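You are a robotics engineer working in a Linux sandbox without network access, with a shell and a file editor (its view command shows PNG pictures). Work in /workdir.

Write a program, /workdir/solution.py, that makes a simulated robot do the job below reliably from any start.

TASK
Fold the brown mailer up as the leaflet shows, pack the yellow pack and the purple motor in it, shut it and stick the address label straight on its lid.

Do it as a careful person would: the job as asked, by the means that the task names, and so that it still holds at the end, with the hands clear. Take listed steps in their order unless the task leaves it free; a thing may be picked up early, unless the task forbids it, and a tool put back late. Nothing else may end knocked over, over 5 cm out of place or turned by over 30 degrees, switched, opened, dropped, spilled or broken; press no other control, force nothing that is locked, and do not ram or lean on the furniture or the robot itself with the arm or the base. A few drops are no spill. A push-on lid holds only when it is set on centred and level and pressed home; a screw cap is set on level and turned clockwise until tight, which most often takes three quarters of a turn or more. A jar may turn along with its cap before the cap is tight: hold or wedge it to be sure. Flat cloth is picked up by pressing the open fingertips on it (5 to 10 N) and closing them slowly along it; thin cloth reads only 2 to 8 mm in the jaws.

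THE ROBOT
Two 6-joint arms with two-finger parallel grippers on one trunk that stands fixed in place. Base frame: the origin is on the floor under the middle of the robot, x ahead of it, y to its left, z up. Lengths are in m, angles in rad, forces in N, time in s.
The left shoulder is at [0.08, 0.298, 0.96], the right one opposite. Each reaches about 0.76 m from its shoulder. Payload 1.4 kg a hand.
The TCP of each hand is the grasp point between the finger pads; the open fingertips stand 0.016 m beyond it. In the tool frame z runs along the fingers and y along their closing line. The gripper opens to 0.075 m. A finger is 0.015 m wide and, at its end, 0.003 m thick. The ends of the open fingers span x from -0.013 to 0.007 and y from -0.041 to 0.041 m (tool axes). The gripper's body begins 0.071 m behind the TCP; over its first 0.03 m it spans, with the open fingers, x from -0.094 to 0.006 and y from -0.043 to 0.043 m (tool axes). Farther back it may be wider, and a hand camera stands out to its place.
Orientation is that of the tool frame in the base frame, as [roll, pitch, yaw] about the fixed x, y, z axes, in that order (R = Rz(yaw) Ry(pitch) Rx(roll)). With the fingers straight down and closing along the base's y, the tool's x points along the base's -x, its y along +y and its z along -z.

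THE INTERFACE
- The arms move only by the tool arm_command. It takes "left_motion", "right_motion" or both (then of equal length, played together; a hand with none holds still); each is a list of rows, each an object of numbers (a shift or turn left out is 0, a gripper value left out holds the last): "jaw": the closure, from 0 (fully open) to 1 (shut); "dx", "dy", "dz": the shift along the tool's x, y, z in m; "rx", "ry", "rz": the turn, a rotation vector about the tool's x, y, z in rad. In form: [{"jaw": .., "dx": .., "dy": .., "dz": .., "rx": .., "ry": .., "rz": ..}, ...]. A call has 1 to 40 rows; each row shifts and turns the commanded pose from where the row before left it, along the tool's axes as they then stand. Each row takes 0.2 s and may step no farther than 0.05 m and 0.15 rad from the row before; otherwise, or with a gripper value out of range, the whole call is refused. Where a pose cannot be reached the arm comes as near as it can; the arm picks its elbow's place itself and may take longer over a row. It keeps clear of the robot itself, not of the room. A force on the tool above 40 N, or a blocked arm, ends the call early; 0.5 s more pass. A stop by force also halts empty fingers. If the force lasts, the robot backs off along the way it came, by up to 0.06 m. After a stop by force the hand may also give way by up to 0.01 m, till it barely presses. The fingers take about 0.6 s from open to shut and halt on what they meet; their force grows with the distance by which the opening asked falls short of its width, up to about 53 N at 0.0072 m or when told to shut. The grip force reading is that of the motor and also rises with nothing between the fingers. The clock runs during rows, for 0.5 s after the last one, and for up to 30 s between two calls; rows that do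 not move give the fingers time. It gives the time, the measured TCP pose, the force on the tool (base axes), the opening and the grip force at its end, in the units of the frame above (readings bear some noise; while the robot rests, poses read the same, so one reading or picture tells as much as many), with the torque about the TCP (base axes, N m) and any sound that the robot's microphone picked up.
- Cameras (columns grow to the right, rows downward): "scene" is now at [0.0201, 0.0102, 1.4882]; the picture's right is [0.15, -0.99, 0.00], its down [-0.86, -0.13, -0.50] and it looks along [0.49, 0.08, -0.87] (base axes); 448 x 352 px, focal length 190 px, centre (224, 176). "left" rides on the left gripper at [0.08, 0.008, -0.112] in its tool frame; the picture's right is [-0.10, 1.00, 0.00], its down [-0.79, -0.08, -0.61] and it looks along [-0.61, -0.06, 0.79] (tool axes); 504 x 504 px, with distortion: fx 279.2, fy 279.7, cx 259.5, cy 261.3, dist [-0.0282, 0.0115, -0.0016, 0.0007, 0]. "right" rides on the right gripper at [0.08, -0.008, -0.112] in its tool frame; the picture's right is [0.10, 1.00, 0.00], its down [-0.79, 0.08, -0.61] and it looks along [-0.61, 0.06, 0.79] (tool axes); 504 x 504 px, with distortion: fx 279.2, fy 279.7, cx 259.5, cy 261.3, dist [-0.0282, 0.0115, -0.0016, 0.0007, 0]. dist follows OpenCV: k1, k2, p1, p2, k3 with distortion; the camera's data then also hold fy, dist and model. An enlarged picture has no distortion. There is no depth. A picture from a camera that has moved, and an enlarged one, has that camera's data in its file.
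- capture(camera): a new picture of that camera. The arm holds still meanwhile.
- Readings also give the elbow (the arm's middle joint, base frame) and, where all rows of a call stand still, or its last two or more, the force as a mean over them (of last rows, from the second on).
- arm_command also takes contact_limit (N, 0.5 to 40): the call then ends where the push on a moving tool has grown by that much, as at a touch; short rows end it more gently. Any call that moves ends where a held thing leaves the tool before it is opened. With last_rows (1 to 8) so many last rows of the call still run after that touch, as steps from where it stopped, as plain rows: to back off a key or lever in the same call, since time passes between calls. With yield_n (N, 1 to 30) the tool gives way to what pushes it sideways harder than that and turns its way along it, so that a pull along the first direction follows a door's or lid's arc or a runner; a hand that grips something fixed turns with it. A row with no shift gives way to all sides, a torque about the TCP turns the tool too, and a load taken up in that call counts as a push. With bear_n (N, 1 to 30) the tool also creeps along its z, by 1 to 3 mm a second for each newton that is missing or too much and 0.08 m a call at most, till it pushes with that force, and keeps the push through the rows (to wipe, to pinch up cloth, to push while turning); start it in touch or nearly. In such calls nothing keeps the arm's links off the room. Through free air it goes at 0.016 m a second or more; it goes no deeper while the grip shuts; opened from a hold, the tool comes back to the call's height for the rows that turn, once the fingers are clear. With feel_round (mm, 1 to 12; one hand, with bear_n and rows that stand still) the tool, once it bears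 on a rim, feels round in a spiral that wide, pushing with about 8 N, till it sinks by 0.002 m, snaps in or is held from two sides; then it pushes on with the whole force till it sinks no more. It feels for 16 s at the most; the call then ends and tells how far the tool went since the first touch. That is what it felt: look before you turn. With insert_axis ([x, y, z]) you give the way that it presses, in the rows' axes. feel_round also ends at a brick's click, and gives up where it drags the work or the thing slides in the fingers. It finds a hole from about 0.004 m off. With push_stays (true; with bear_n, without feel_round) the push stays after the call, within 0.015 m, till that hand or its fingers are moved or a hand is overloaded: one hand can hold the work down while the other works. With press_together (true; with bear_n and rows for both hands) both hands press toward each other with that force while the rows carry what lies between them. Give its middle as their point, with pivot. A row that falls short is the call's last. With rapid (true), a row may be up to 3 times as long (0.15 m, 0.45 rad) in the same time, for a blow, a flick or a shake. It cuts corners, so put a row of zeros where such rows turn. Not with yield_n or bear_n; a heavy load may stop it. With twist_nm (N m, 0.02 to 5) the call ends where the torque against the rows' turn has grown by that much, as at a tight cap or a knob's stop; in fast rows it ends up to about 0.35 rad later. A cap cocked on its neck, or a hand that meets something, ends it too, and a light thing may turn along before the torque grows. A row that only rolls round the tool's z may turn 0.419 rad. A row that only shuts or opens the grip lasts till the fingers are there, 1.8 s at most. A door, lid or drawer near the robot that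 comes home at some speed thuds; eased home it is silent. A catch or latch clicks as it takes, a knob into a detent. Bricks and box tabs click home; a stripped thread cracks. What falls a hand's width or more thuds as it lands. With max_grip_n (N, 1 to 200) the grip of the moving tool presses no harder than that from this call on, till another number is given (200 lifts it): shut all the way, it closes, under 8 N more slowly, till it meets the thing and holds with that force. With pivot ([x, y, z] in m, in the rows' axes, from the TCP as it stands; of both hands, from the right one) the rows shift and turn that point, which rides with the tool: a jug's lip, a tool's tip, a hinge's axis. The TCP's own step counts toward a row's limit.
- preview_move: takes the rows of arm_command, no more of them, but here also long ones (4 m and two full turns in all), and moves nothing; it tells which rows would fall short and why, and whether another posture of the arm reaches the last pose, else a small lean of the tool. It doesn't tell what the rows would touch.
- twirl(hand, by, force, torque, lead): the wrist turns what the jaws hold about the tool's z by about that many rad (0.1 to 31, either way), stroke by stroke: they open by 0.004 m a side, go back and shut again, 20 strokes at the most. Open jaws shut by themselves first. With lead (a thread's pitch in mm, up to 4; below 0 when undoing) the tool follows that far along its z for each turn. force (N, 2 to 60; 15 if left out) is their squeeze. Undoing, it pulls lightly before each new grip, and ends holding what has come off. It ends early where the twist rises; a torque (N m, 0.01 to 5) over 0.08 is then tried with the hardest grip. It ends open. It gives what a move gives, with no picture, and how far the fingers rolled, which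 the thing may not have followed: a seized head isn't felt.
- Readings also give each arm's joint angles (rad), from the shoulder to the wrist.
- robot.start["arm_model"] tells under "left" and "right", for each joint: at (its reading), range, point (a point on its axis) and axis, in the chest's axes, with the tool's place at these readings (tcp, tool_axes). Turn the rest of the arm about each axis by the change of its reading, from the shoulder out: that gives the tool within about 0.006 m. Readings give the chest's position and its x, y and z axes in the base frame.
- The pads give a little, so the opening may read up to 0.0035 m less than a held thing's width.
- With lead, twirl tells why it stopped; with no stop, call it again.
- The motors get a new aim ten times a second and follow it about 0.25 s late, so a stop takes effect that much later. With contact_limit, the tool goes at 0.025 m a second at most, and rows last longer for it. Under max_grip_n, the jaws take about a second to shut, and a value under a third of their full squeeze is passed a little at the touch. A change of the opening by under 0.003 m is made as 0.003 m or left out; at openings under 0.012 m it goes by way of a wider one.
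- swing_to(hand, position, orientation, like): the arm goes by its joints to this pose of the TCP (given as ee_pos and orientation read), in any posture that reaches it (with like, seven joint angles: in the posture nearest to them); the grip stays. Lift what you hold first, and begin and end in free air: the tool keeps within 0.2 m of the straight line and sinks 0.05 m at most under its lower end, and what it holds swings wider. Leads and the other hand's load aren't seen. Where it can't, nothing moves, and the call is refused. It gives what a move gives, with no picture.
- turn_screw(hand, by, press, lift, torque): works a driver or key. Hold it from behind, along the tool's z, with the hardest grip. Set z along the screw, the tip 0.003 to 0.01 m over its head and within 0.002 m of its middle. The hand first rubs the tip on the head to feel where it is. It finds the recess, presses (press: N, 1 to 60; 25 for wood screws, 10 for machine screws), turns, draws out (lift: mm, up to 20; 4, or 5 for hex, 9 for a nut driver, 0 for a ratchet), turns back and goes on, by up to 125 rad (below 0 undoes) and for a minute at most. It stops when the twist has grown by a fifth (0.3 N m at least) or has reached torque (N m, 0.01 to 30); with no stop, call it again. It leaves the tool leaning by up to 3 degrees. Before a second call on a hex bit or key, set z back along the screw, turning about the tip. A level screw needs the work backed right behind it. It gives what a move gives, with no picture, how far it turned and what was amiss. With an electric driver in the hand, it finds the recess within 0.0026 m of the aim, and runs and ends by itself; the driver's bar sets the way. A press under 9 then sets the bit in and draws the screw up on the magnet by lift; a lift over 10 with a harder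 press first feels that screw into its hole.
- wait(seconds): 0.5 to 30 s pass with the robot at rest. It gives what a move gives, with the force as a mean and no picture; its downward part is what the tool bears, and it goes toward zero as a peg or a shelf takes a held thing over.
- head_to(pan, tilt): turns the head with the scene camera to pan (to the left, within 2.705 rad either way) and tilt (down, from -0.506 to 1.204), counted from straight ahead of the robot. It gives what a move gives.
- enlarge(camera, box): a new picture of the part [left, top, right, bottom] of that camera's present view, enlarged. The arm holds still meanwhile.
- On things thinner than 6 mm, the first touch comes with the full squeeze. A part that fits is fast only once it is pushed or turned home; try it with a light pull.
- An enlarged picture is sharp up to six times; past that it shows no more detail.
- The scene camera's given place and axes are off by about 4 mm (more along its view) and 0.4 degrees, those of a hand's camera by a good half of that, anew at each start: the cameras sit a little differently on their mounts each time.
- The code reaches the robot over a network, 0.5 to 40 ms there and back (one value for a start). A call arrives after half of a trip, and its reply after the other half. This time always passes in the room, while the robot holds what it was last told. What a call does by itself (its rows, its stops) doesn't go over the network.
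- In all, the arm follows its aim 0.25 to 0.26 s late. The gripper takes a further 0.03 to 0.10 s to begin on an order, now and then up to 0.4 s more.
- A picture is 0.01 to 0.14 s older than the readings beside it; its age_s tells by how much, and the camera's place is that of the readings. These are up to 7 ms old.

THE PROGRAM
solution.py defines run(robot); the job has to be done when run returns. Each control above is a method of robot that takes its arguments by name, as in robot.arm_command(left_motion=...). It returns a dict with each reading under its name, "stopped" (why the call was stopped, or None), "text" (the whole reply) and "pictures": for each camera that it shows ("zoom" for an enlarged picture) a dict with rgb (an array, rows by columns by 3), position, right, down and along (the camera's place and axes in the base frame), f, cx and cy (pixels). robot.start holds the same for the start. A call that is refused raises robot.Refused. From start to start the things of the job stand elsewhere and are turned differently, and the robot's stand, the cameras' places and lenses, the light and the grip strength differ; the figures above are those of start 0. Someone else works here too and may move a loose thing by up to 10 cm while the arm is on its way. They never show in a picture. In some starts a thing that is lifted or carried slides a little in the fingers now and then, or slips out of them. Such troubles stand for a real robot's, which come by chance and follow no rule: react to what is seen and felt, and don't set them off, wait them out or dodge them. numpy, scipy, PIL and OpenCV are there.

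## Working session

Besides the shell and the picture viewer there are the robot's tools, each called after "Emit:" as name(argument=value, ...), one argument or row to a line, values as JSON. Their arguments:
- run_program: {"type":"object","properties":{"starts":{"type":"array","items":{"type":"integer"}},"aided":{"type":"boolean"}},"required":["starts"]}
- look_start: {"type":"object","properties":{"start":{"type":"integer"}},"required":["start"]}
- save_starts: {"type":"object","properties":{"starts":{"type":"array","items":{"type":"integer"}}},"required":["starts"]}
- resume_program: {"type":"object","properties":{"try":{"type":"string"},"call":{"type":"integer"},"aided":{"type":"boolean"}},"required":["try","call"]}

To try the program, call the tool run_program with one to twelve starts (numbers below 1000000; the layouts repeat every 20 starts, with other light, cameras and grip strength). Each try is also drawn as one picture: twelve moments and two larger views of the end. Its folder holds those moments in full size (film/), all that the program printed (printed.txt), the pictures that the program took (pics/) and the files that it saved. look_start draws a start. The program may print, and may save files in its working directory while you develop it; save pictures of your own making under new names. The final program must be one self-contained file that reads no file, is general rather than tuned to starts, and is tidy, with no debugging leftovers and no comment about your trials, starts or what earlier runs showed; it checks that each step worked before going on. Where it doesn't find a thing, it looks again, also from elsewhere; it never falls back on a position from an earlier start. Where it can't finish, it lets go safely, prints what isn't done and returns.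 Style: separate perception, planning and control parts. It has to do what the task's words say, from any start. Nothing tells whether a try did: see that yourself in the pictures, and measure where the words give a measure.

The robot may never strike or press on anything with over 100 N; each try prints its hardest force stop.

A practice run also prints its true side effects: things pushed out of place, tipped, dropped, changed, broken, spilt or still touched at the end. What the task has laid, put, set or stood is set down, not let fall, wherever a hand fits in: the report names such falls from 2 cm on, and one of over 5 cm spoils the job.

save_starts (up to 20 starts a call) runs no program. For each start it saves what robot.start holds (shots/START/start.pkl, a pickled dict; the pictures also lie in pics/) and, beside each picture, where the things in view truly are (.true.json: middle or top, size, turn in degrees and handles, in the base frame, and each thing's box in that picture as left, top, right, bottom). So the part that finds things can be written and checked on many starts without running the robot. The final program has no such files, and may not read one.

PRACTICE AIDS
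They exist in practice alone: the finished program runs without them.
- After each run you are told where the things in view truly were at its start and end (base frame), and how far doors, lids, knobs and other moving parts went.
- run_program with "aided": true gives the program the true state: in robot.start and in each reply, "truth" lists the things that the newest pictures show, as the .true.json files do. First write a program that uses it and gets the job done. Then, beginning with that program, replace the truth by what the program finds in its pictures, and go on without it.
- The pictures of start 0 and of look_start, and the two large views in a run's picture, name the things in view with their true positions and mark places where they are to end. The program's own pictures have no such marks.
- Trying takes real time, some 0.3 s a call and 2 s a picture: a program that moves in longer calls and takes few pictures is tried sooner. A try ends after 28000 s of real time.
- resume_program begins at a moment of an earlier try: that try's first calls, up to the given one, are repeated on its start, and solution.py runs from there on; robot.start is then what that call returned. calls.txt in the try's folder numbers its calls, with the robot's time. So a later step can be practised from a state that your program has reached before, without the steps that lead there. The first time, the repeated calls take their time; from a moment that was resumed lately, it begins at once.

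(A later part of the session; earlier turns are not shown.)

```bash
cd /workdir && cat src/e_clear.py src/f_plan.py
```

```text
# ======================================================================================
# Planning: room for the arms
# ======================================================================================
TIP = np.array([0, 0, 0.016])
FULL_OPENING, FINGER_END, FINGER_LENGTH, FINGER_SPREAD, FINGER_WEDGE = 0.075, 0.003, 0.087, 0.8, 0.30
# Balls that cover the wrist and the forearm: how far along the link from the knuckle, how far off it, radius.
WRIST_BALLS = np.array([(0.076, -0.004, 0.032), (0.069, 0.077, 0.03), (0.04, 0.045, 0.028)])
FOREARM_BALLS = np.array([(-0.005, 0, 0.046), (0.04, 0.012, 0.037), (0.088, 0.028, 0.052), (0.14, 0.03, 0.046),
                          (0.19, 0.02, 0.048), (0.243, 0.019, 0.072)])
BALL_RADIUS = np.r_[WRIST_BALLS[:, 2], FOREARM_BALLS[:, 2]]
TRUNK_FRONT, TRUNK_TOP = 0.17, 0.865
BEHIND_BOARD = 0.05        # the leaflet stands this far behind the board
PLENTY, WANTED_ROOM = 0.03, 0.02


def coordinates(T, P):
    """The x, y and z that points have in the frames of a stack of poses."""
    into = np.float32(inv(T)[..., :3, :])
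    return np.moveaxis(into[..., :3] @ np.float32(np.swapaxes(P, -1, -2)) + into[..., 3:], -2, 0)


def hand_room(T, P, opening, tips_may_touch=True):
    """Room between points and a hand at these poses."""
    x, y, z = coordinates(T, P)
    y, s = np.abs(y), 0.016 - z
    across = y - np.float32(opening / 2)
    room = np.maximum(np.maximum(np.maximum(-s, s - FINGER_LENGTH), x - 0.007),
                      np.maximum((-0.01 - FINGER_SPREAD * s - x) * 0.73, np.maximum((across - FINGER_END - FINGER_WEDGE * s) * 0.96, -across)))
    if tips_may_touch:
        room += np.clip(0.014 - 0.3 * s, 0, 0.014) * (1 + np.maximum(room, 0) / 0.004)
    behind = s > (0.055 if tips_may_touch else 0)
    x, y, s = x[behind], y[behind], s[behind]
    body = np.maximum(np.maximum(np.abs(x + 0.044) - 0.05, y - 0.044), np.abs(s - 0.102) - 0.015)
    housing = np.maximum(np.sqrt((x + 0.044) ** 2 + y * y) - 0.032, np.abs(s - 0.16) - 0.05)
    camera = np.sqrt((x - 0.082) ** 2 + y * y + (s - 0.132) ** 2) - 0.026
    stalk = np.maximum(np.sqrt(y * y + (s - 0.136) ** 2) - 0.012, np.abs(x - 0.03) - 0.05)
    room[behind] = np.min([room[behind], body, housing, camera, stalk], 0)
    return room


def finger_corners(opening, s):
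    """The outer corners of both fingers, s behind their ends."""
    return [(0.007 - k * (0.017 + FINGER_SPREAD * s), sign * (opening / 2 + FINGER_END + FINGER_WEDGE * s), 0.016 - s)
            for k in (0, 1) for sign in (-1, 1)]


def hand_parts(opening):
    """The corners of each finger and of the hand's body."""
    fingers = np.array(finger_corners(opening, 0) + finger_corners(opening, FINGER_LENGTH))
    fingers = np.vstack([fingers, np.clip(fingers, (-1, -opening / 2 - 1e-6, -1), (1, opening / 2 + 1e-6, 1))])
    return fingers[fingers[:, 1] < 0], fingers[fingers[:, 1] > 0], block((-0.094, -0.048, -0.13), (0.006, 0.048, -0.071))


def hand_points(opening):
    """Points on the surface of a hand, in the tool frame."""
    P = [p for s in (0, 0.02, 0.04, 0.06, 0.08) for p in finger_corners(opening, s)]
    P += [(x, y, z) for x in (-0.094, -0.044, 0.006) for y in (-0.044, 0, 0.044) for z in (-0.071, -0.101)]
    P += [(0.032 * cos(a) - 0.044, 0.032 * sin(a), z) for a in range(0, 360, 60) for z in (-0.13, -0.17)]
    P += [(0.082 + 0.017 * a, 0.02 * b, -0.116 + 0.017 * c) for a in (-1, 1) for b in (-1, 1) for c in (-1, 1)]
    return np.array(P + [(0.02, 0, -0.12), (0.05, 0, -0.12)])


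class Limb:
    """An arm and its hand at a stack of joint angles: where it truly is, or where the robot takes it to be.

    The load is a block in the tool frame."""

    def __init__(self, arm, q, opening, truly=True, load=None):
        self.q, self.opening, self.load = q, opening, load
        foot = arm.foot if truly else np.eye(4)
        T, P, A = arm.chain(q + arm.deviation(q) if truly else q)
        self.T = foot @ T
        elbow, knuckle, wrist, across = P[:, 2], P[:, 3], P[:, 4], A[:, 1]
        ahead, back = (wrist - knuckle) / WRIST, (elbow - knuckle) / FOREARM
        self.balls = apply(foot, knuckle[:, None] + np.hstack([
            WRIST_BALLS[:, :2] @ np.stack([ahead, np.cross(ahead, across)], 1),
            FOREARM_BALLS[:, :2] @ np.stack([back, np.cross(across, back)], 1)]))
        self.points = apply(self.T, hand_points(opening))

    def carried(self, T):
        limb = copy.copy(self)
        limb.T, limb.balls, limb.points = T @ self.T, apply(T, self.balls), apply(T, self.points)
        return limb

    def room_to_points(self, P, tips_may_touch=True):
        room = np.full(len(self.q), PLENTY)
        if self.load and len(P):
            room = np.minimum(room, block_room(self.T @ self.load[0], self.load[1], P))
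        near = P[((P > self.points.min(0).min(0) - PLENTY) & (P < self.points.max(0).max(0) + PLENTY)).all(1)]
        if len(near):
            room = np.minimum(room, hand_room(self.T, near, self.opening, tips_may_touch).min(-1))
        for k in np.flatnonzero(self.balls[..., 2].min(0) - BALL_RADIUS - PLENTY < P[:, 2].max(initial=0)):
            ball = self.balls[:, k]
            room = np.minimum(room, np.sqrt(np.abs((dot(P, P) - 2 * ball @ P.T).min(1) + dot(ball, ball))) - BALL_RADIUS[k])
        return room

    def room_to_floor(self, z):
        tips = np.clip(0.02 - 0.4 * (TIP[2] - hand_points(self.opening)[:, 2]), 0, 1)
        low = np.minimum((self.points[..., 2] + tips).min(-1), (self.balls[..., 2] - BALL_RADIUS).min(-1))
        return (np.minimum(low, apply(self.T, block_points(*self.load, 1))[..., 2].min(-1)) if self.load else low) - z

    def room_to_trunk(self):
        away = lambda P: np.hypot(np.maximum(P[..., 0] - TRUNK_FRONT, 0), np.maximum(P[..., 2] - TRUNK_TOP, 0))
        return np.minimum(away(self.points).min(-1), (away(self.balls) - BALL_RADIUS)[:, :5].min(-1))

    def room_to_limb(self, other):
        apart = self.balls[:, :, None] - other.balls[:, None]
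        room = [(np.sqrt(dot(apart, apart)) - BALL_RADIUS - BALL_RADIUS[:, None]).min((1, 2))]
        for a, b in ((self, other), (other, self)):
            room += [hand_room(a.T, b.points, a.opening, False).min(-1) + 0.004,
                     (hand_room(a.T, b.balls, a.opening, False) - BALL_RADIUS).min(-1)]
        return np.min(room, 0) - 0.002

    def pierces(self, panels):
        """Whether a finger goes through one of the panels, which lie at these poses."""
        edges = apply(self.T, finger_corners(self.opening, 0.012) + finger_corners(self.opening, FINGER_LENGTH))
        through = np.zeros(len(self.q), bool)
        for name, T in panels.items():
            a, b = np.split(((edges.reshape(-1, 3) - T[:3, 3]) @ T[:3, :3]).reshape(edges.shape), 2, 1)
            crossing = a[..., 2] * b[..., 2] < 0
            if crossing.any():
                a, b = a[crossing], b[crossing]
                through[np.nonzero(crossing)[0][beyond(OUTLINES[name], a + (b - a) * a[:, 2:] / (a - b)[:, 2:]) < -0.002]] = True
        return through


def block_points(T, size, gap=0.016):
    """Points on the sides and the top of a block whose middle is at pose T."""
    grid = np.stack(np.meshgrid(*[np.linspace(-0.5, 0.5, int(s / gap) + 2) for s in size]), -1).reshape(-1, 3)
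    return apply(T, grid[(np.abs(grid[:, :2]).max(1) > 0.499) | (grid[:, 2] > 0.499)] * size)


def block_room(T, size, P):
    return np.max([np.abs(along) - length / 2 for along, length in zip(coordinates(T, P), size)], 0).min(-1)


class Scene:
    """What is known of the workplace: the mailer's pose and fold angles, and the blocks around it."""

    def __init__(self, box, angles, blocks, floor, board=None):
        self.box, self.blocks, self.floor, self.board = box, dict(blocks), floor, board
        self.angles = {**dict.fromkeys(HINGES, 0.0), **angles}

    def but(self, box=None, **angles):
        return Scene(self.box if box is None else box, {**self.angles, **angles}, self.blocks, self.floor, self.board)

    def laid_flat(self):
        """The scene once the base, if it stands tipped about its back crease, is pressed down."""
        level = pose(np.r_[apply(self.box, BACK_CREASE)[:2], self.floor], rot(Z * yaw_of(self.box)))
        return self.but(level @ pose(-BACK_CREASE))

    def panel(self, name):
        return self.box @ panel_pose(name, self.angles)

    @cached_property
    def points(self):
        return {name: apply(self.panel(name), P) for name, P in PANEL_POINTS.items()}

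    @cached_property
    def raised(self):
        """The poses of the panels that stand up from the board."""
        return {name: self.panel(name) for name, P in self.points.items() if P[:, 2].max() > self.floor + 0.004}

    @cached_property
    def _distances(self):
        shapes = [(apply(self.panel(name), P) - self.box[:3, 3])[:, :2] * 500 + 250 for name, P in PANEL_CORNERS.items()]
        outside = np.uint8(paint((500, 500), shapes) == 0)
        return (cv2.distanceTransform(outside, cv2.DIST_L2, 5) - cv2.distanceTransform(1 - outside, cv2.DIST_L2, 5)) / 500

    def off_mailer(self, P):
        """How far points lie outside the mailer, as seen from above."""
        return sample(self._distances, (P - self.box[:3, 3])[..., :2] * 500 + 250)

    def on_board(self, P):
        return -beyond(self.board[:, :2], P)

    def holds(self, name):
        return name in self.blocks and beyond(OUTLINES["base"], apply(inv(self.box), self.blocks[name][0][:3, 3])) < 0

    def with_mailer_moved(self, T):
        blocks = {name: (T @ at if self.holds(name) else at, size) for name, (at, size) in self.blocks.items()}
        return Scene(T @ self.box, self.angles, blocks, self.floor, self.board)

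    def room_to_move(self, moved):
        """Room of the mailer to the things around it and to the board's rim after each of these moves."""
        things = np.vstack([block_points(*block) for name, block in self.blocks.items() if not self.holds(name)])
        corners = apply(moved, np.vstack([apply(self.panel(name), P) for name, P in PANEL_CORNERS.items()]))
        return np.min([self.off_mailer(apply(inv(moved), things[things[:, 2] < self.floor + 0.005])).min(-1),
                       self.on_board(corners[:, :4]).min(-1), corners[..., 0].min(-1) - TRUNK_FRONT,
                       self.board[:, 0].max() + BEHIND_BOARD - corners[..., 0].max(-1)], 0)

    def placed(self, name, T):
        """The scene with a block at another pose, or without it."""
        blocks = {**self.blocks, name: (T, SIZES[name])}
        return Scene(self.box, self.angles, {k: block for k, block in blocks.items() if block[0] is not None}, self.floor, self.board)

    def room(self, limb, touched=(), tips_may_touch=True, moved=None):
        """Room of a limb to all but the other arm; the fingers may lie against the touched things.

        The mailer may be taken as moved, differently for each of the limb's postures."""
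        room = np.minimum(limb.room_to_floor(self.floor), limb.room_to_trunk())
        if self.board is not None:
            tips = limb.points[:, :4]
            room = np.min([room, self.board[:, 0].max() + BEHIND_BOARD - limb.points[..., 0].max(-1),
                           np.where(tips[..., 2] < self.floor + 0.006, self.on_board(tips) + 0.03, PLENTY).min(-1)], 0)
        near, apart, things = ([np.zeros((0, 3))] for _ in range(3))
        things += [block_points(*block) for name, block in self.blocks.items() if name not in touched and not self.holds(name)]
        apart += [block_points(*block) for name, block in self.blocks.items() if self.holds(name)]
        for name in self.raised:
            (near if name in touched else apart).append(self.points[name][self.points[name][:, 2] > self.floor + 0.004])
        room = np.minimum(room, limb.room_to_points(np.vstack(things), tips_may_touch))
        limb = limb if moved is None else limb.carried(inv(moved))
        return np.min([room, limb.room_to_points(np.vstack(apart), tips_may_touch), limb.room_to_points(np.vstack(near)) + 0.012,
                       np.where(limb.pierces({name: T for name, T in self.raised.items() if name not in touched}), -0.005, PLENTY)], 0)


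# ======================================================================================
# Planning: hand poses for a piece of work, and routes between them
# ======================================================================================
class Way:
    """A place for a point of the tool, the tool's axes, the jaws' opening and the push, in the base frame."""

    def __init__(self, T, opening=0.0, point=TIP, force=(0, 0, 0)):
        self.T, self.opening, self.point, self.force = T, opening, np.asarray(point, float), np.asarray(force, float)
        self.room = PLENTY

    def pushing(self, force):
        return Way(self.T, self.opening, self.point, force)

    def opened(self, opening):
        return Way(self.T, opening, self.point, self.force)

    def moved(self, shift):
        return Way(shifted(self.T, shift), self.opening, self.point)

    def backed(self, distance):
        return self.moved(-distance * self.T[..., :3, 2])


def way(frame, place, R, opening=0.0, point=TIP, force=(0, 0, 0)):
    """A Way that is given in another frame."""
    return Way(frame @ pose(np.asarray(place) - turned(R, point), R), opening, point, turned(frame[..., :3, :3], force))


@dataclass
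class Stage:
    """One moment of a piece of work: the scene then, the hands' ways and what their fingers touch."""
    scene: Scene
    ways: dict
    touched: dict
    anchored: bool = False     # the ways do not go by the mailer's place
    step: float = 0.02         # length of the rows that lead here
    free: bool = False         # the hands come here by any free route ...
    load: tuple = None         # ... maybe with a block in the jaws
    pause: float = None        # seconds of rest
    settle: bool = False       # the working hand makes good what it lags
    check: object = None       # raises Trouble unless all is well
    grip: float = None         # the greatest squeeze from here on
    weighed: bool = True


class Script:
    """The stages of a piece of work for a working and a holding hand; what is not given anew stays as it is."""

    def __init__(self, hand, scene, touched=(), held=(), anchored=False):
        self.hand, self.scene, self.anchored, self.ways, self.stages = hand, scene, anchored, {}, []
        self.touched = {hand: touched, other_than(hand): held}

    def add(self, work=None, hold=None, scene=None, **manner):
        given = {self.hand: work, other_than(self.hand): hold}
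        self.ways = {**self.ways, **{hand: w for hand, w in given.items() if w}}
        self.scene = scene or self.scene
        self.stages.append(Stage(self.scene, self.ways, self.touched, self.anchored, **manner))

    def via(self, *given, **manner):
        """A stage that lies so near to others that its room need not be looked at."""
        self.add(*given, weighed=False, **manner)

    def or_else(self, **angles):
        """The last stage has to leave room at these angles, too."""
        self.stages.append(Stage(self.scene.but(**angles), self.ways, self.touched, step=None))


def leeway(arms, stages, cost, limit, moves=None):
    """For each candidate: the least room (m) that the arms have in these stages, and its cost with that of the
    tight places added. Candidates whose cost passes the limit are given up.

    With `moves`, the mailer is first taken along these displacements, and the work is done at the last one."""
    count, joints, stages = len(cost), {}, [stage for stage in stages if stage.weighed]
    least, cost = np.full(count, PLENTY), cost.copy()

    def weigh(room, which=slice(None), weight=1):
        least[which] = np.minimum(least[which], room)
        cost[which] += weight * np.maximum(WANTED_ROOM - room, 0) ** 3 / WANTED_ROOM ** 2

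    if moves:
        before, *between, after = (stages[0].scene.room_to_move(moved) for moved in moves)
        weigh(np.minimum(after, np.min(between, 0) + 0.008 - np.minimum(before, 0.004)), weight=4)
    for stage in stages:
        for hand, w in stage.ways.items():
            if w not in joints:
                arm, moved = arms[hand], moves[-1] if moves and not stage.anchored else np.eye(4)
                q = np.broadcast_to(arm.joints_for(moved @ w.T, 2), (count, 6))
                joints[w] = [q, q + arm.lead(q, turned(moved[..., :3, :3], w.force), w.point) if w.force.any() else q]
                slack = np.minimum(arm.slack(np.array(joints[w])).min(0), arm.slack(arm.solve(inv(arm.foot) @ moved @ w.T)))
                weigh(np.minimum(w.room, 0.004 + 0.08 * slack))
    cost[np.argsort(cost)[300:]] += 1
    limit = min(limit, 1.0)
    for stage in stages:
        alive = np.flatnonzero(cost <= limit)
        if not len(alive):
            break
        limbs = {hand: [Limb(arms[hand], q[alive], w.opening, truly) for q, truly in zip(joints[w], (True, False))]
                 for hand, w in stage.ways.items()}
        for hand, (true, aimed) in limbs.items():
            room = stage.scene.room(true, stage.touched[hand], moved=moves[-1][alive] if moves else None)
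            weigh(np.minimum(room, aimed.room_to_trunk()), alive)
        if len(limbs) == 2:
            weigh(np.min([a.room_to_limb(b) for a, b in zip(limbs["left"], limbs["right"])], 0), alive)
    return least, np.where(cost <= limit, cost, cost + 1)


def breed(judge, ranges, seed=0, hint=None, rounds=16, count=160, kept=16):
    """Values in these ranges of which the judge thinks best, with the room and the cost that it gives them."""
    rng = np.random.default_rng(seed)
    low, high = np.array(list(ranges.values()), float).T
    values = rng.uniform(low, high, (1200, len(low)))
    if hint:
        known = [name in hint for name in ranges]
        values[:1 if all(known) else 300, known] = [hint[name] for name in ranges if name in hint]
    best = np.zeros((0, len(low) + 2))
    for turn in range(rounds):
        least, cost = judge(dict(zip(ranges, values.T)), best[-1, -1] if turn else np.inf)
        best = np.vstack([best, np.c_[values, least, cost]])
        best = best[np.argsort(best[:, -1])[:kept]]
        a, b, c = best[rng.integers(kept, size=(3, count)), :-2]
        step = rng.normal(size=a.shape) * (high - low) * 10 ** rng.uniform(-1.7, -0.5, (count, 1))
        values = a + (b - c) * rng.uniform(-0.4, 0.6, (count, 1)).clip(0) + step * (rng.uniform(size=a.shape) < 0.35)
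        values = np.clip(values, low, high)
    return dict(zip(ranges, best[0])), best[0, -2], best[0, -1]


HANDY_PLACE = pose([0.42, 0, 0], rot(-Z * np.pi / 2))
RELOCATIONS = dict(shift_x=(-0.12, 0.12), shift_y=(-0.16, 0.16), swing=(-60, 60))
FAIR_COST = 0.014


def awkwardness(box):
    """A cost that grows as the mailer stands farther from the place where both arms reach it best."""
    return 0.02 * np.linalg.norm((box - HANDY_PLACE)[..., :2, 3], axis=-1) + 0.003 * np.abs(yaw_of(inv(HANDY_PLACE) @ box))


def relocation(box, share, shift_x, shift_y, swing):
    return pose(share * vec(shift_x, shift_y, 0)) @ turn_about(box[:3, 3], vec(0, 0, rad(share * swing)))


class Plan:
    """The best values for a hand's script, with the mailer where it is or where it had better be."""

    def __init__(self, arms, scene, script_of, hand, ranges, dislike, seed, hint, elsewhere=False):
        def parted(values):
            return {name: values[name] for name in ranges}, {name: values.get(name, 0.0) for name in RELOCATIONS}

        def judge(values, limit):
            own, place = parted(values)
            cost = 0 * next(iter(own.values())) + (dislike(**own) if dislike else 0)
            moves = [relocation(scene.box, share, **place) for share in np.linspace(0, 1, 7)]
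            return leeway(arms, script_of(hand, **own).stages, cost + awkwardness(moves[-1] @ scene.box), limit, elsewhere and moves)

        values, self.room, self.cost = breed(judge, {**ranges, **RELOCATIONS} if elsewhere else ranges, seed, hint, 26 if elsewhere else 16)
        self.hand, (self.values, place) = hand, parted(values)
        self.move = relocation(scene.box, 1, **place)


JOINT_REACH = np.array([0.45, 0.45, 0.4, 0.3, 0.22, 0.15])     # m of hand travel per rad, roughly


def joint_line(a, b, step=0.025):
    return np.linspace(a, b, int(np.linalg.norm((b - a) * JOINT_REACH) / step) + 2)


def route(arm, scene, start, goal, opening, other, load=None):
    """Joint angles that lead from start to goal clear of the scene and the other limb, or None."""
    def room(q):
        limb = Limb(arm, q, opening, load=load)
        least = np.minimum(scene.room(limb, tips_may_touch=False), limb.room_to_limb(other))
        return np.minimum(least, limb.points[..., 2].min(-1) - scene.floor)

    ends = room(np.array([start, goal]))

    def free(q, spare=0.0):
        wanted = 0.02
        for end, there in zip((start, goal), ends):
            wanted = np.minimum(wanted, there - 0.002 + 0.12 * np.linalg.norm((q - end) * JOINT_REACH, axis=1))
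        return room(q) >= wanted + spare

    def joined(a, b):
        return free(joint_line(a, b)).all()

    if joined(start, goal):
        return [goal]
    rng, nodes, known = np.random.default_rng(0), np.array([start, goal]), {}
    for spread in (0.04, 0.07, 0.11, 0.16):
        vias = start + rng.uniform(-0.2, 1.2, (400, 1)).clip(0, 1) * (goal - start)
        T = arm.chain(vias)[0]
        back, up = rng.uniform(-1, 2, (2, 400, 1)).clip(0) * spread
        vias = arm.solve(shifted(T, up * Z - back * T[:, :3, 2])) + rng.normal(size=(400, 6)) * rng.uniform(size=(400, 1)) * spread / JOINT_REACH
        vias = vias[arm.slack(vias) > 0.05]
        nodes = np.vstack([nodes, vias[free(vias, 0.006)] if len(vias) else vias])
        length = cdist(nodes * JOINT_REACH, nodes * JOINT_REACH)
        graph = np.where(length <= np.sort(length, 1)[:, [min(12, len(nodes) - 1)]], length, 0)
        for _ in range(40):
            for edge in [edge for edge, fine in known.items() if not fine]:
                graph[edge] = graph[edge[::-1]] = 0
            before, path = dijkstra(graph, False, 1, True)[1], [0]
            while path[-1] not in (1, -9999):
                path.append(before[path[-1]])
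            if path[-1] != 1:
                break
            edges = list(zip(path, path[1:]))
            known.update({edge: joined(*nodes[list(edge)]) for edge in edges if edge not in known})
            if all(known[edge] for edge in edges):
                kept = [0]
                while kept[-1] < len(path) - 1:
                    kept.append(next(k for k in range(len(path) - 1, 0, -1)
                                     if k == kept[-1] + 1 or joined(nodes[path[kept[-1]]], nodes[path[k]])))
                return [nodes[path[k]] for k in kept[1:]]
    return None


def viewpoints(arm, scene, other, view, camera, count=8):
    """Joint angles, as unlike each other as can be, from which a hand's camera (at this pose on the tool) sees the blank."""
    rng, middle = np.random.default_rng(0), apply(scene.box, BACK_CREASE)
    home = np.degrees(np.arctan2(*(arm.base - middle)[1::-1]))
    T = pose(middle + rng.uniform((-0.2, -0.2, 0.08), (0.12, 0.2, 0.17), (5000, 3)),
             aim(*rng.uniform((0, 0, home - 130), (360, 60, home + 130), (5000, 3)).T))
    T = T[arm.slack(arm.solve(T)) > 0.2]
    pixels = view.pixels(apply(view.T @ inv(T @ camera) @ scene.box, EDGE_POINT[EDGE_CUT]))
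    seen = (view.shows(pixels, 25) & (sample(np.float32(view.hidden), pixels) < 0.5)).mean(1)
    q = arm.solve(T[np.argsort(-seen)[:max((seen > 0.55).sum(), 60)]])
    limb = Limb(arm, q, 0)
    q = q[np.minimum(scene.room(limb, tips_may_touch=False), limb.room_to_limb(other) - 0.02) > 0.029]
    chosen = [0]
    for _ in range(count - 1):
        chosen.append(np.argmax(cdist(q, q[chosen]).min(1)))
    for k in range(1, count):
        chosen[k:] = sorted(chosen[k:], key=lambda later: np.linalg.norm(q[later] - q[chosen[k - 1]]))
    return q[chosen]
```

```bash
cd /workdir && cat src/g_moves.py src/h_ctrl.py
```

```text
# ======================================================================================
# Planning: the ways of the fingertips, in the frame of the mailer
# ======================================================================================
TIP_HALF_WIDTH = 0.007
SET_SHARE = 0.56           # of the angle at which a crease is held for some seconds, it keeps this share
SHUT_FINGERS = np.array([p for s in np.arange(0, 0.081, 0.005) for p in finger_corners(0, s)]) - TIP
LID_AND_WINGS = both_halves([(0.126, 0.11), (0.126, 0.28)])
FRONT_AND_EARS = both_halves([(0.127, -0.1165), (0.127, -0.05)])
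BLANK_BARS = both_halves([(0.218, -0.046), (0.218, 0.046)]), both_halves([(0.066, -0.1165), (0.066, 0.27)])
PUSHED_EDGES = np.array([[(side * u, v, 0), (side * out_u, out_v, 0)] for side in (-1, 1) for u, v, out_u, out_v in (
    (0.07, -0.1165, 0, -1), (0.1272, -0.085, 1, 0), (0.195, -0.047, 0, -1), (0.195, 0.047, 0, 1), (0.128, 0.176, 1, 0), (0.067, 0.245, 1, 0))])

# Of each item: where it is gripped, its widths there, the quarter turns between grips, the squeeze, points that the
# fingers keep off, the turn after which it looks the same, and its place in the mailer (u, v, yaw) with the play in yaw.
ITEMS = {"pack": dict(grip=(0, 0, 0.004), widths=np.array([0.04, 0.056]), every=1, squeeze=9, spared=[(0, 0, -0.1)],
                        alike=180, seat=(0.02, 0.004, 90), turns=(0, 0)),
         "motor": dict(grip=(0.019, 0, -0.007), widths=np.array([0.026, 0.026]), every=2, squeeze=30, alike=0,
                        spared=[(0.006, y, z) for y in (-0.014, 0.014) for z in (-0.01, 0.002)] + [(-0.026, 0, 0.018)],
                        seat=(-0.021, 0.004, 0), turns=(-22, 22))}
LABEL_SEAT = pose([0.008, 0.001, 0.0665])


def tip_reach(R, direction, opening=0.0):
    """How far the fingertips stand out from their middle in a direction."""
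    return TIP_HALF_WIDTH * np.abs(dot(R[..., 0], direction)) + (opening / 2 + FINGER_END) * np.abs(dot(R[..., 1], direction))


def pad(R, opening, direction):
    """The end of the pad that faces in this direction."""
    return vec(0, -np.sign(dot(R[..., 1], direction)) * opening / 2, TIP[2])


def straddling(box, u, v, heading, tilt, opening=0.06):
    """Both fingertips set on the flat card, apart, so that it can neither slide nor turn."""
    R = aim(heading, tilt, heading + 180)
    return way(box, vec(u, v, CARD / 2 + tip_reach(R, Z)), R, opening)


def scooping(box, hinge, outward, length, angle, R, opening, squeeze=0.0, lift=0.0, depth=0.0):
    """A pad against the free edge of a panel that has risen by this angle; it is carried by friction."""
    along, normal = cos(angle) * outward + sin(angle) * Z, cos(angle) * Z - sin(angle) * outward
    point = pad(R, opening, -outward) - vec(0, 0, depth)
    height = tip_reach(R, Z) - CARD / 2
    return way(box, hinge + length * along + height[..., None] * Z, R, opening, point, lift * normal - squeeze * along)


def sweeping(frame, outline, u, v, R, push=0.0, parts=()):
    """Shut fingers with the axes R (base frame) against the outer face of a panel that lies at this frame.

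    Of the parts of the panel, they should touch the first and stay off the others."""
    R = frame[:3, :3].T @ R
    P = vec(u, v, 0)[..., None, :] + SHUT_FINGERS @ np.swapaxes(R, -1, -2)
    reach = [(P[..., 2] - np.maximum(beyond(part, P), 0)).max(-1) for part in (outline, *parts)]
    w = way(frame, vec(u, v, -reach[0] - CARD / 2), R, force=vec(0, 0, push))
    w.room = 0.009 + 1.5 * (reach[1] - np.max(reach[2:], 0)) if parts else PLENTY
    return w


def rectangle(u0, u1, v0, v1):
    return np.array([(u0, v0), (u1, v0), (u1, v1), (u0, v1)])


def with_one_finger(shut, opening, direction):
    """The way of shut fingers, made by the one of the open fingers that lies toward this direction."""
    point = pad(shut.T[..., :3, :3], opening, -direction)
    return Way(shut.T @ pose(TIP - point), opening, point, shut.force)


def pinching(frame, place, heading, flip, opening=0.0):
    """The jaws round a panel that lies at this frame, the fingers pointing along `heading` in its plane."""
    z = vec(cos(heading), sin(heading), 0)
    y = (np.sign(flip) + 0 * heading)[..., None] * Z
    return way(frame, place, np.stack([np.cross(y, z), y, z], -1), opening)


def leaning(across, lean):
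    """Tool axes with the jaws closing along u: the tips swung toward +u by `across`, and toward +v by `lean`."""
    return rot(vec(0, -rad(across), 0)) @ aim(90, lean, -90)


def between(first, last, share):
    return [a + share * (b - a) for a, b in zip(first, last)]


# ======================================================================================
# Control: moving the hands
# ======================================================================================
class Hands:
    """Turns ways into the robot's rows, allowing for the arms' errors and softness."""

    def __init__(self, robot, arms):
        self.robot, self.arms, self.reading = robot, arms, robot.start
        self.commanded, self.way, self.bias, self.sounds = {}, {}, {}, []
        for hand in HANDS:
            self.take_as_it_stands(hand, Way(self.pose(hand), self.opening(hand)))

    def call(self, control, **arguments):
        reply = getattr(self.robot, control)(**arguments)
        if "left_ee_pos" in reply:
            self.reading = reply
        return reply

    def joints(self, hand):
        return np.array(self.reading[hand + "_joint angles"])[JOINTS]

    def opening(self, hand):
        return float(self.reading[hand + "_opening"])

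    def pose(self, hand):
        arm, q, w = self.arms[hand], self.joints(hand), self.way.get(hand)
        return arm.true_pose(q - JOINT_FLEX * arm.torques(q, w.force, w.point) if w else q)

    def limb(self, hand):
        return Limb(self.arms[hand], self.joints(hand)[None], self.opening(hand))

    def miss(self, hand):
        """From where the tool's working point should be to where it is."""
        w = self.way[hand]
        return apply(self.pose(hand), w.point) - apply(w.T, w.point)

    def pose_as_read(self, hand):
        return pose(self.reading[hand + "_ee_pos"], Rotation.from_euler("xyz", self.reading[hand + "_orientation"]).as_matrix())

    def take_as_it_stands(self, hand, way):
        self.commanded[hand], self.way[hand], self.bias[hand] = self.pose_as_read(hand), way, np.zeros(3)

    def _row(self, hand, q, opening):
        step = inv(self.commanded[hand]) @ self.arms[hand].chain(q)[0]
        step = np.r_[step[:3, 3], rotvec(step[:3, :3])]
        step *= min(1, 0.049 / (np.linalg.norm(step[:3]) + 1e-9), 0.148 / (np.linalg.norm(step[3:]) + 1e-9))
        self.commanded[hand] = self.commanded[hand] @ twist(step)
        return dict(zip(("dx", "dy", "dz", "rx", "ry", "rz"), step.tolist()),
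                    jaw=float(np.clip(1 - opening / FULL_OPENING, 0, 1)))

    def _play(self, aims, carrying=False, **options):
        """Plays each hand's aims, which are joint angles and an opening. Card that slides between the fingers makes
        the robot stop as for a lost load; unless something is carried, the rest is played on."""
        count, done = max(map(len, aims.values())), 0
        for _ in range(count // 40 + 5):
            reply = self.call("arm_command", **options, **{
                hand + "_motion": [self._row(hand, *own[min(k, len(own) - 1)]) for k in range(done, min(done + 40, count))]
                for hand, own in aims.items()})
            self.sounds += re.findall(r"click|thud", reply["text"])
            stop = reply["stopped"] or "out of reach" in reply["text"] and "a pose is out of reach"
            if stop:
                for hand in aims:
                    self.take_as_it_stands(hand, self.way[hand])
                if carrying or "left the tool" not in stop:
                    break
                done, count = done + max(int(re.search(r"row (\d+)", reply["text"])[1]) - 1, 0), count + 1
            else:
                done += 40
                if done >= count:
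                    return
        self.way.update({hand: Way(self.pose(hand), self.way[hand].opening) for hand in aims})
        raise Trouble(stop)

    def follow(self, legs, **options):
        """Takes the hands through legs, each a way for every hand that moves and the length of a row."""
        aims, last = {hand: [] for ways, _ in legs for hand in ways}, dict(self.way)
        for ways, step in legs:
            count = max(self._rows_needed(last[hand], w, step) for hand, w in ways.items())
            for hand in aims:
                arm, a, b = self.arms[hand], last[hand], ways.get(hand, last[hand])
                for share in np.arange(1, count + 1) / count:
                    q = arm.joints_for(shifted(blend(a.T, b.T, share, b.point), self.bias[hand]))
                    q = q + (1 - share) * arm.lead(q, a.force, a.point) + share * arm.lead(q, b.force, b.point)
                    if arm.slack(q) < -0.05:
                        raise Trouble(f"the {hand} hand cannot reach")
                    aims[hand].append((q, a.opening + share * (b.opening - a.opening)))
                last[hand] = b
        self.way = last
        self._play(aims, **options)

    def go(self, hand, *ways, step=0.02, **options):
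        self.follow([({hand: w}, step) for w in ways], **options)

    def wait(self, seconds):
        self.call("wait", seconds=seconds)

    @staticmethod
    def _rows_needed(a, b, step):
        return int(np.ceil(max(0.5, np.linalg.norm(apply(a.T, b.point) - apply(b.T, b.point)) / step,
                               np.linalg.norm(a.T[:3, 3] - b.T[:3, 3]) / 0.035, np.linalg.norm(a.force - b.force) / 3,
                               np.linalg.norm(rotvec(a.T[:3, :3].T @ b.T[:3, :3])) / 0.12,
                               abs(a.opening - b.opening) / 0.02) - 1e-6))

    def settle(self, hand, within=0.001):
        """In free air: aims past the way by what the joints' friction leaves."""
        for _ in range(3):
            miss = self.miss(hand)
            if np.linalg.norm(miss) < within or np.linalg.norm(self.bias[hand]) > 0.008:
                return
            self.bias[hand] = self.bias[hand] - np.clip(miss, -0.004, 0.004)
            self.go(hand, self.way[hand])

    def _joint_path(self, hand, goal, scene, other, load):
        """Joint angles, a row apart, that take a hand to a way through free air."""
        arm = self.arms[hand]
        q, there = arm.solve(self.commanded[hand]), arm.joints_for(goal.T)
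        vias = route(arm, scene, q, there, goal.opening, other, load) if arm.slack(there) > -0.04 else None
        if vias is None:
            return None
        path = []
        for via in vias:
            T = arm.chain(np.linspace(q, via, 100))[0]
            steps = inv(T[:-1]) @ T[1:]
            rows = np.r_[0, np.cumsum(np.maximum(np.linalg.norm(steps[:, :3, 3], axis=1) / 0.047,
                                                 Rotation.from_matrix(steps[:, :3, :3]).magnitude() / 0.143))]
            shares = np.interp(np.linspace(0, rows[-1], int(rows[-1]) + 2), rows, np.linspace(0, 1, 100))[1:]
            path += [q + share * (via - q) for share in shares]
            q = via
        return np.array(path + [there])

    def travel(self, goals, scene, load=None):
        """Takes hands to their ways through free air: together where they keep apart, else one by one."""
        for order in (list(goals), list(goals)[::-1]):
            limbs, paths = {hand: self.limb(hand) for hand in HANDS}, {}
            for hand in order:
                paths[hand] = self._joint_path(hand, goals[hand], scene, limbs[other_than(hand)], load)
                if paths[hand] is None:
                    break
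                limbs[hand] = Limb(self.arms[hand], paths[hand][-1:], goals[hand].opening)
            else:
                break
        else:
            raise NoRoom("no free route for the " + " and ".join(goals) + " hand")
        delay = 0
        while len(order) == 2 and delay < len(paths[order[0]]):
            time = np.arange(max(len(paths[order[0]]), len(paths[order[1]]) + delay))
            a, b = (Limb(self.arms[hand], paths[hand][np.clip(time - late, 0, len(paths[hand]) - 1)], FULL_OPENING)
                    for hand, late in zip(order, (0, delay)))
            room = a.room_to_limb(b)
            if room.min() >= min(0.03, room[0] - 0.002, room[-1] - 0.002):
                break
            delay += 3
        aims = {hand: [(self.arms[hand].solve(self.commanded[hand]), self.way[hand].opening)] * late
                + [(q, goals[hand].opening) for q in paths[hand]] for hand, late in zip(order, (0, delay))}
        for hand in goals:
            self.way[hand], self.bias[hand] = goals[hand], np.zeros(3)
        self._play(aims, carrying=load is not None)


# ======================================================================================
# Control: taking pictures
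# ======================================================================================
class Eyes:
    """Takes pictures and gives them the true poses of their cameras."""

    def __init__(self, hands):
        self.hands, self.mount, self.board = hands, np.eye(4), None
        self.whole = View(hands.robot.start["pictures"]["scene"])

    def turn_head(self, pan, tilt):
        self.hands.call("head_to", pan=pan, tilt=tilt)
        self.whole = View(self.hands.call("capture", camera="scene")["pictures"]["scene"])

    def zoom(self, P, margin):
        """An enlarged picture from the head that shows these points with a margin (m) round them."""
        size, pixels = self.whole.size, self.whole.pixels(np.vstack([P + margin * (X + Y), P - margin * (X + Y)]))
        half = np.clip((np.ptp(pixels, axis=0) / size).max(), 1 / 8, 1) * size / 2
        middle = np.clip((pixels.min(0) + pixels.max(0)) / 2, half, size - half)
        box = np.r_[middle - half, middle + half].round().astype(int).tolist()
        view = View(self.hands.call("enlarge", camera="scene", box=box)["pictures"]["zoom"])
        view.T = view.T @ self.mount
        return self._masked(view)

    def from_hand(self, hand):
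        """A picture from a hand's camera, and that camera's pose on the tool as it is given."""
        view = View(self.hands.call("capture", camera=hand)["pictures"][hand])
        camera = inv(self.hands.pose_as_read(hand)) @ view.T
        view.T = self.hands.pose(hand) @ self.hands.arms[hand].mount @ camera
        return self._masked(view), camera

    def _masked(self, view):
        """The table has the colour of card, so only what shows against the board counts; nor do the hands."""
        parts = [apply(self.hands.pose(hand), part) for hand in HANDS for part in hand_parts(self.hands.opening(hand))]
        ahead = [view.pixels(P) for P in parts if apply(inv(view.T), P)[:, 2].min() > 0.02]
        view.hidden = cv2.dilate(paint(view.card.shape, ahead), np.ones((9, 9))) > 0
        view.card *= ~view.hidden
        if self.board is not None:
            rim = np.linspace(self.board, np.roll(self.board, 1, 0), 30).reshape(-1, 3)
            view.card *= paint(view.card.shape, [view.pixels(rim)])
            view.bench = paint(view.card.shape, [view.pixels(rim + 0.1 * np.sign(rim - rim.mean(0)) * (0.4, 1, 0) + 0.02 * Z)]) > 0
        return view
```

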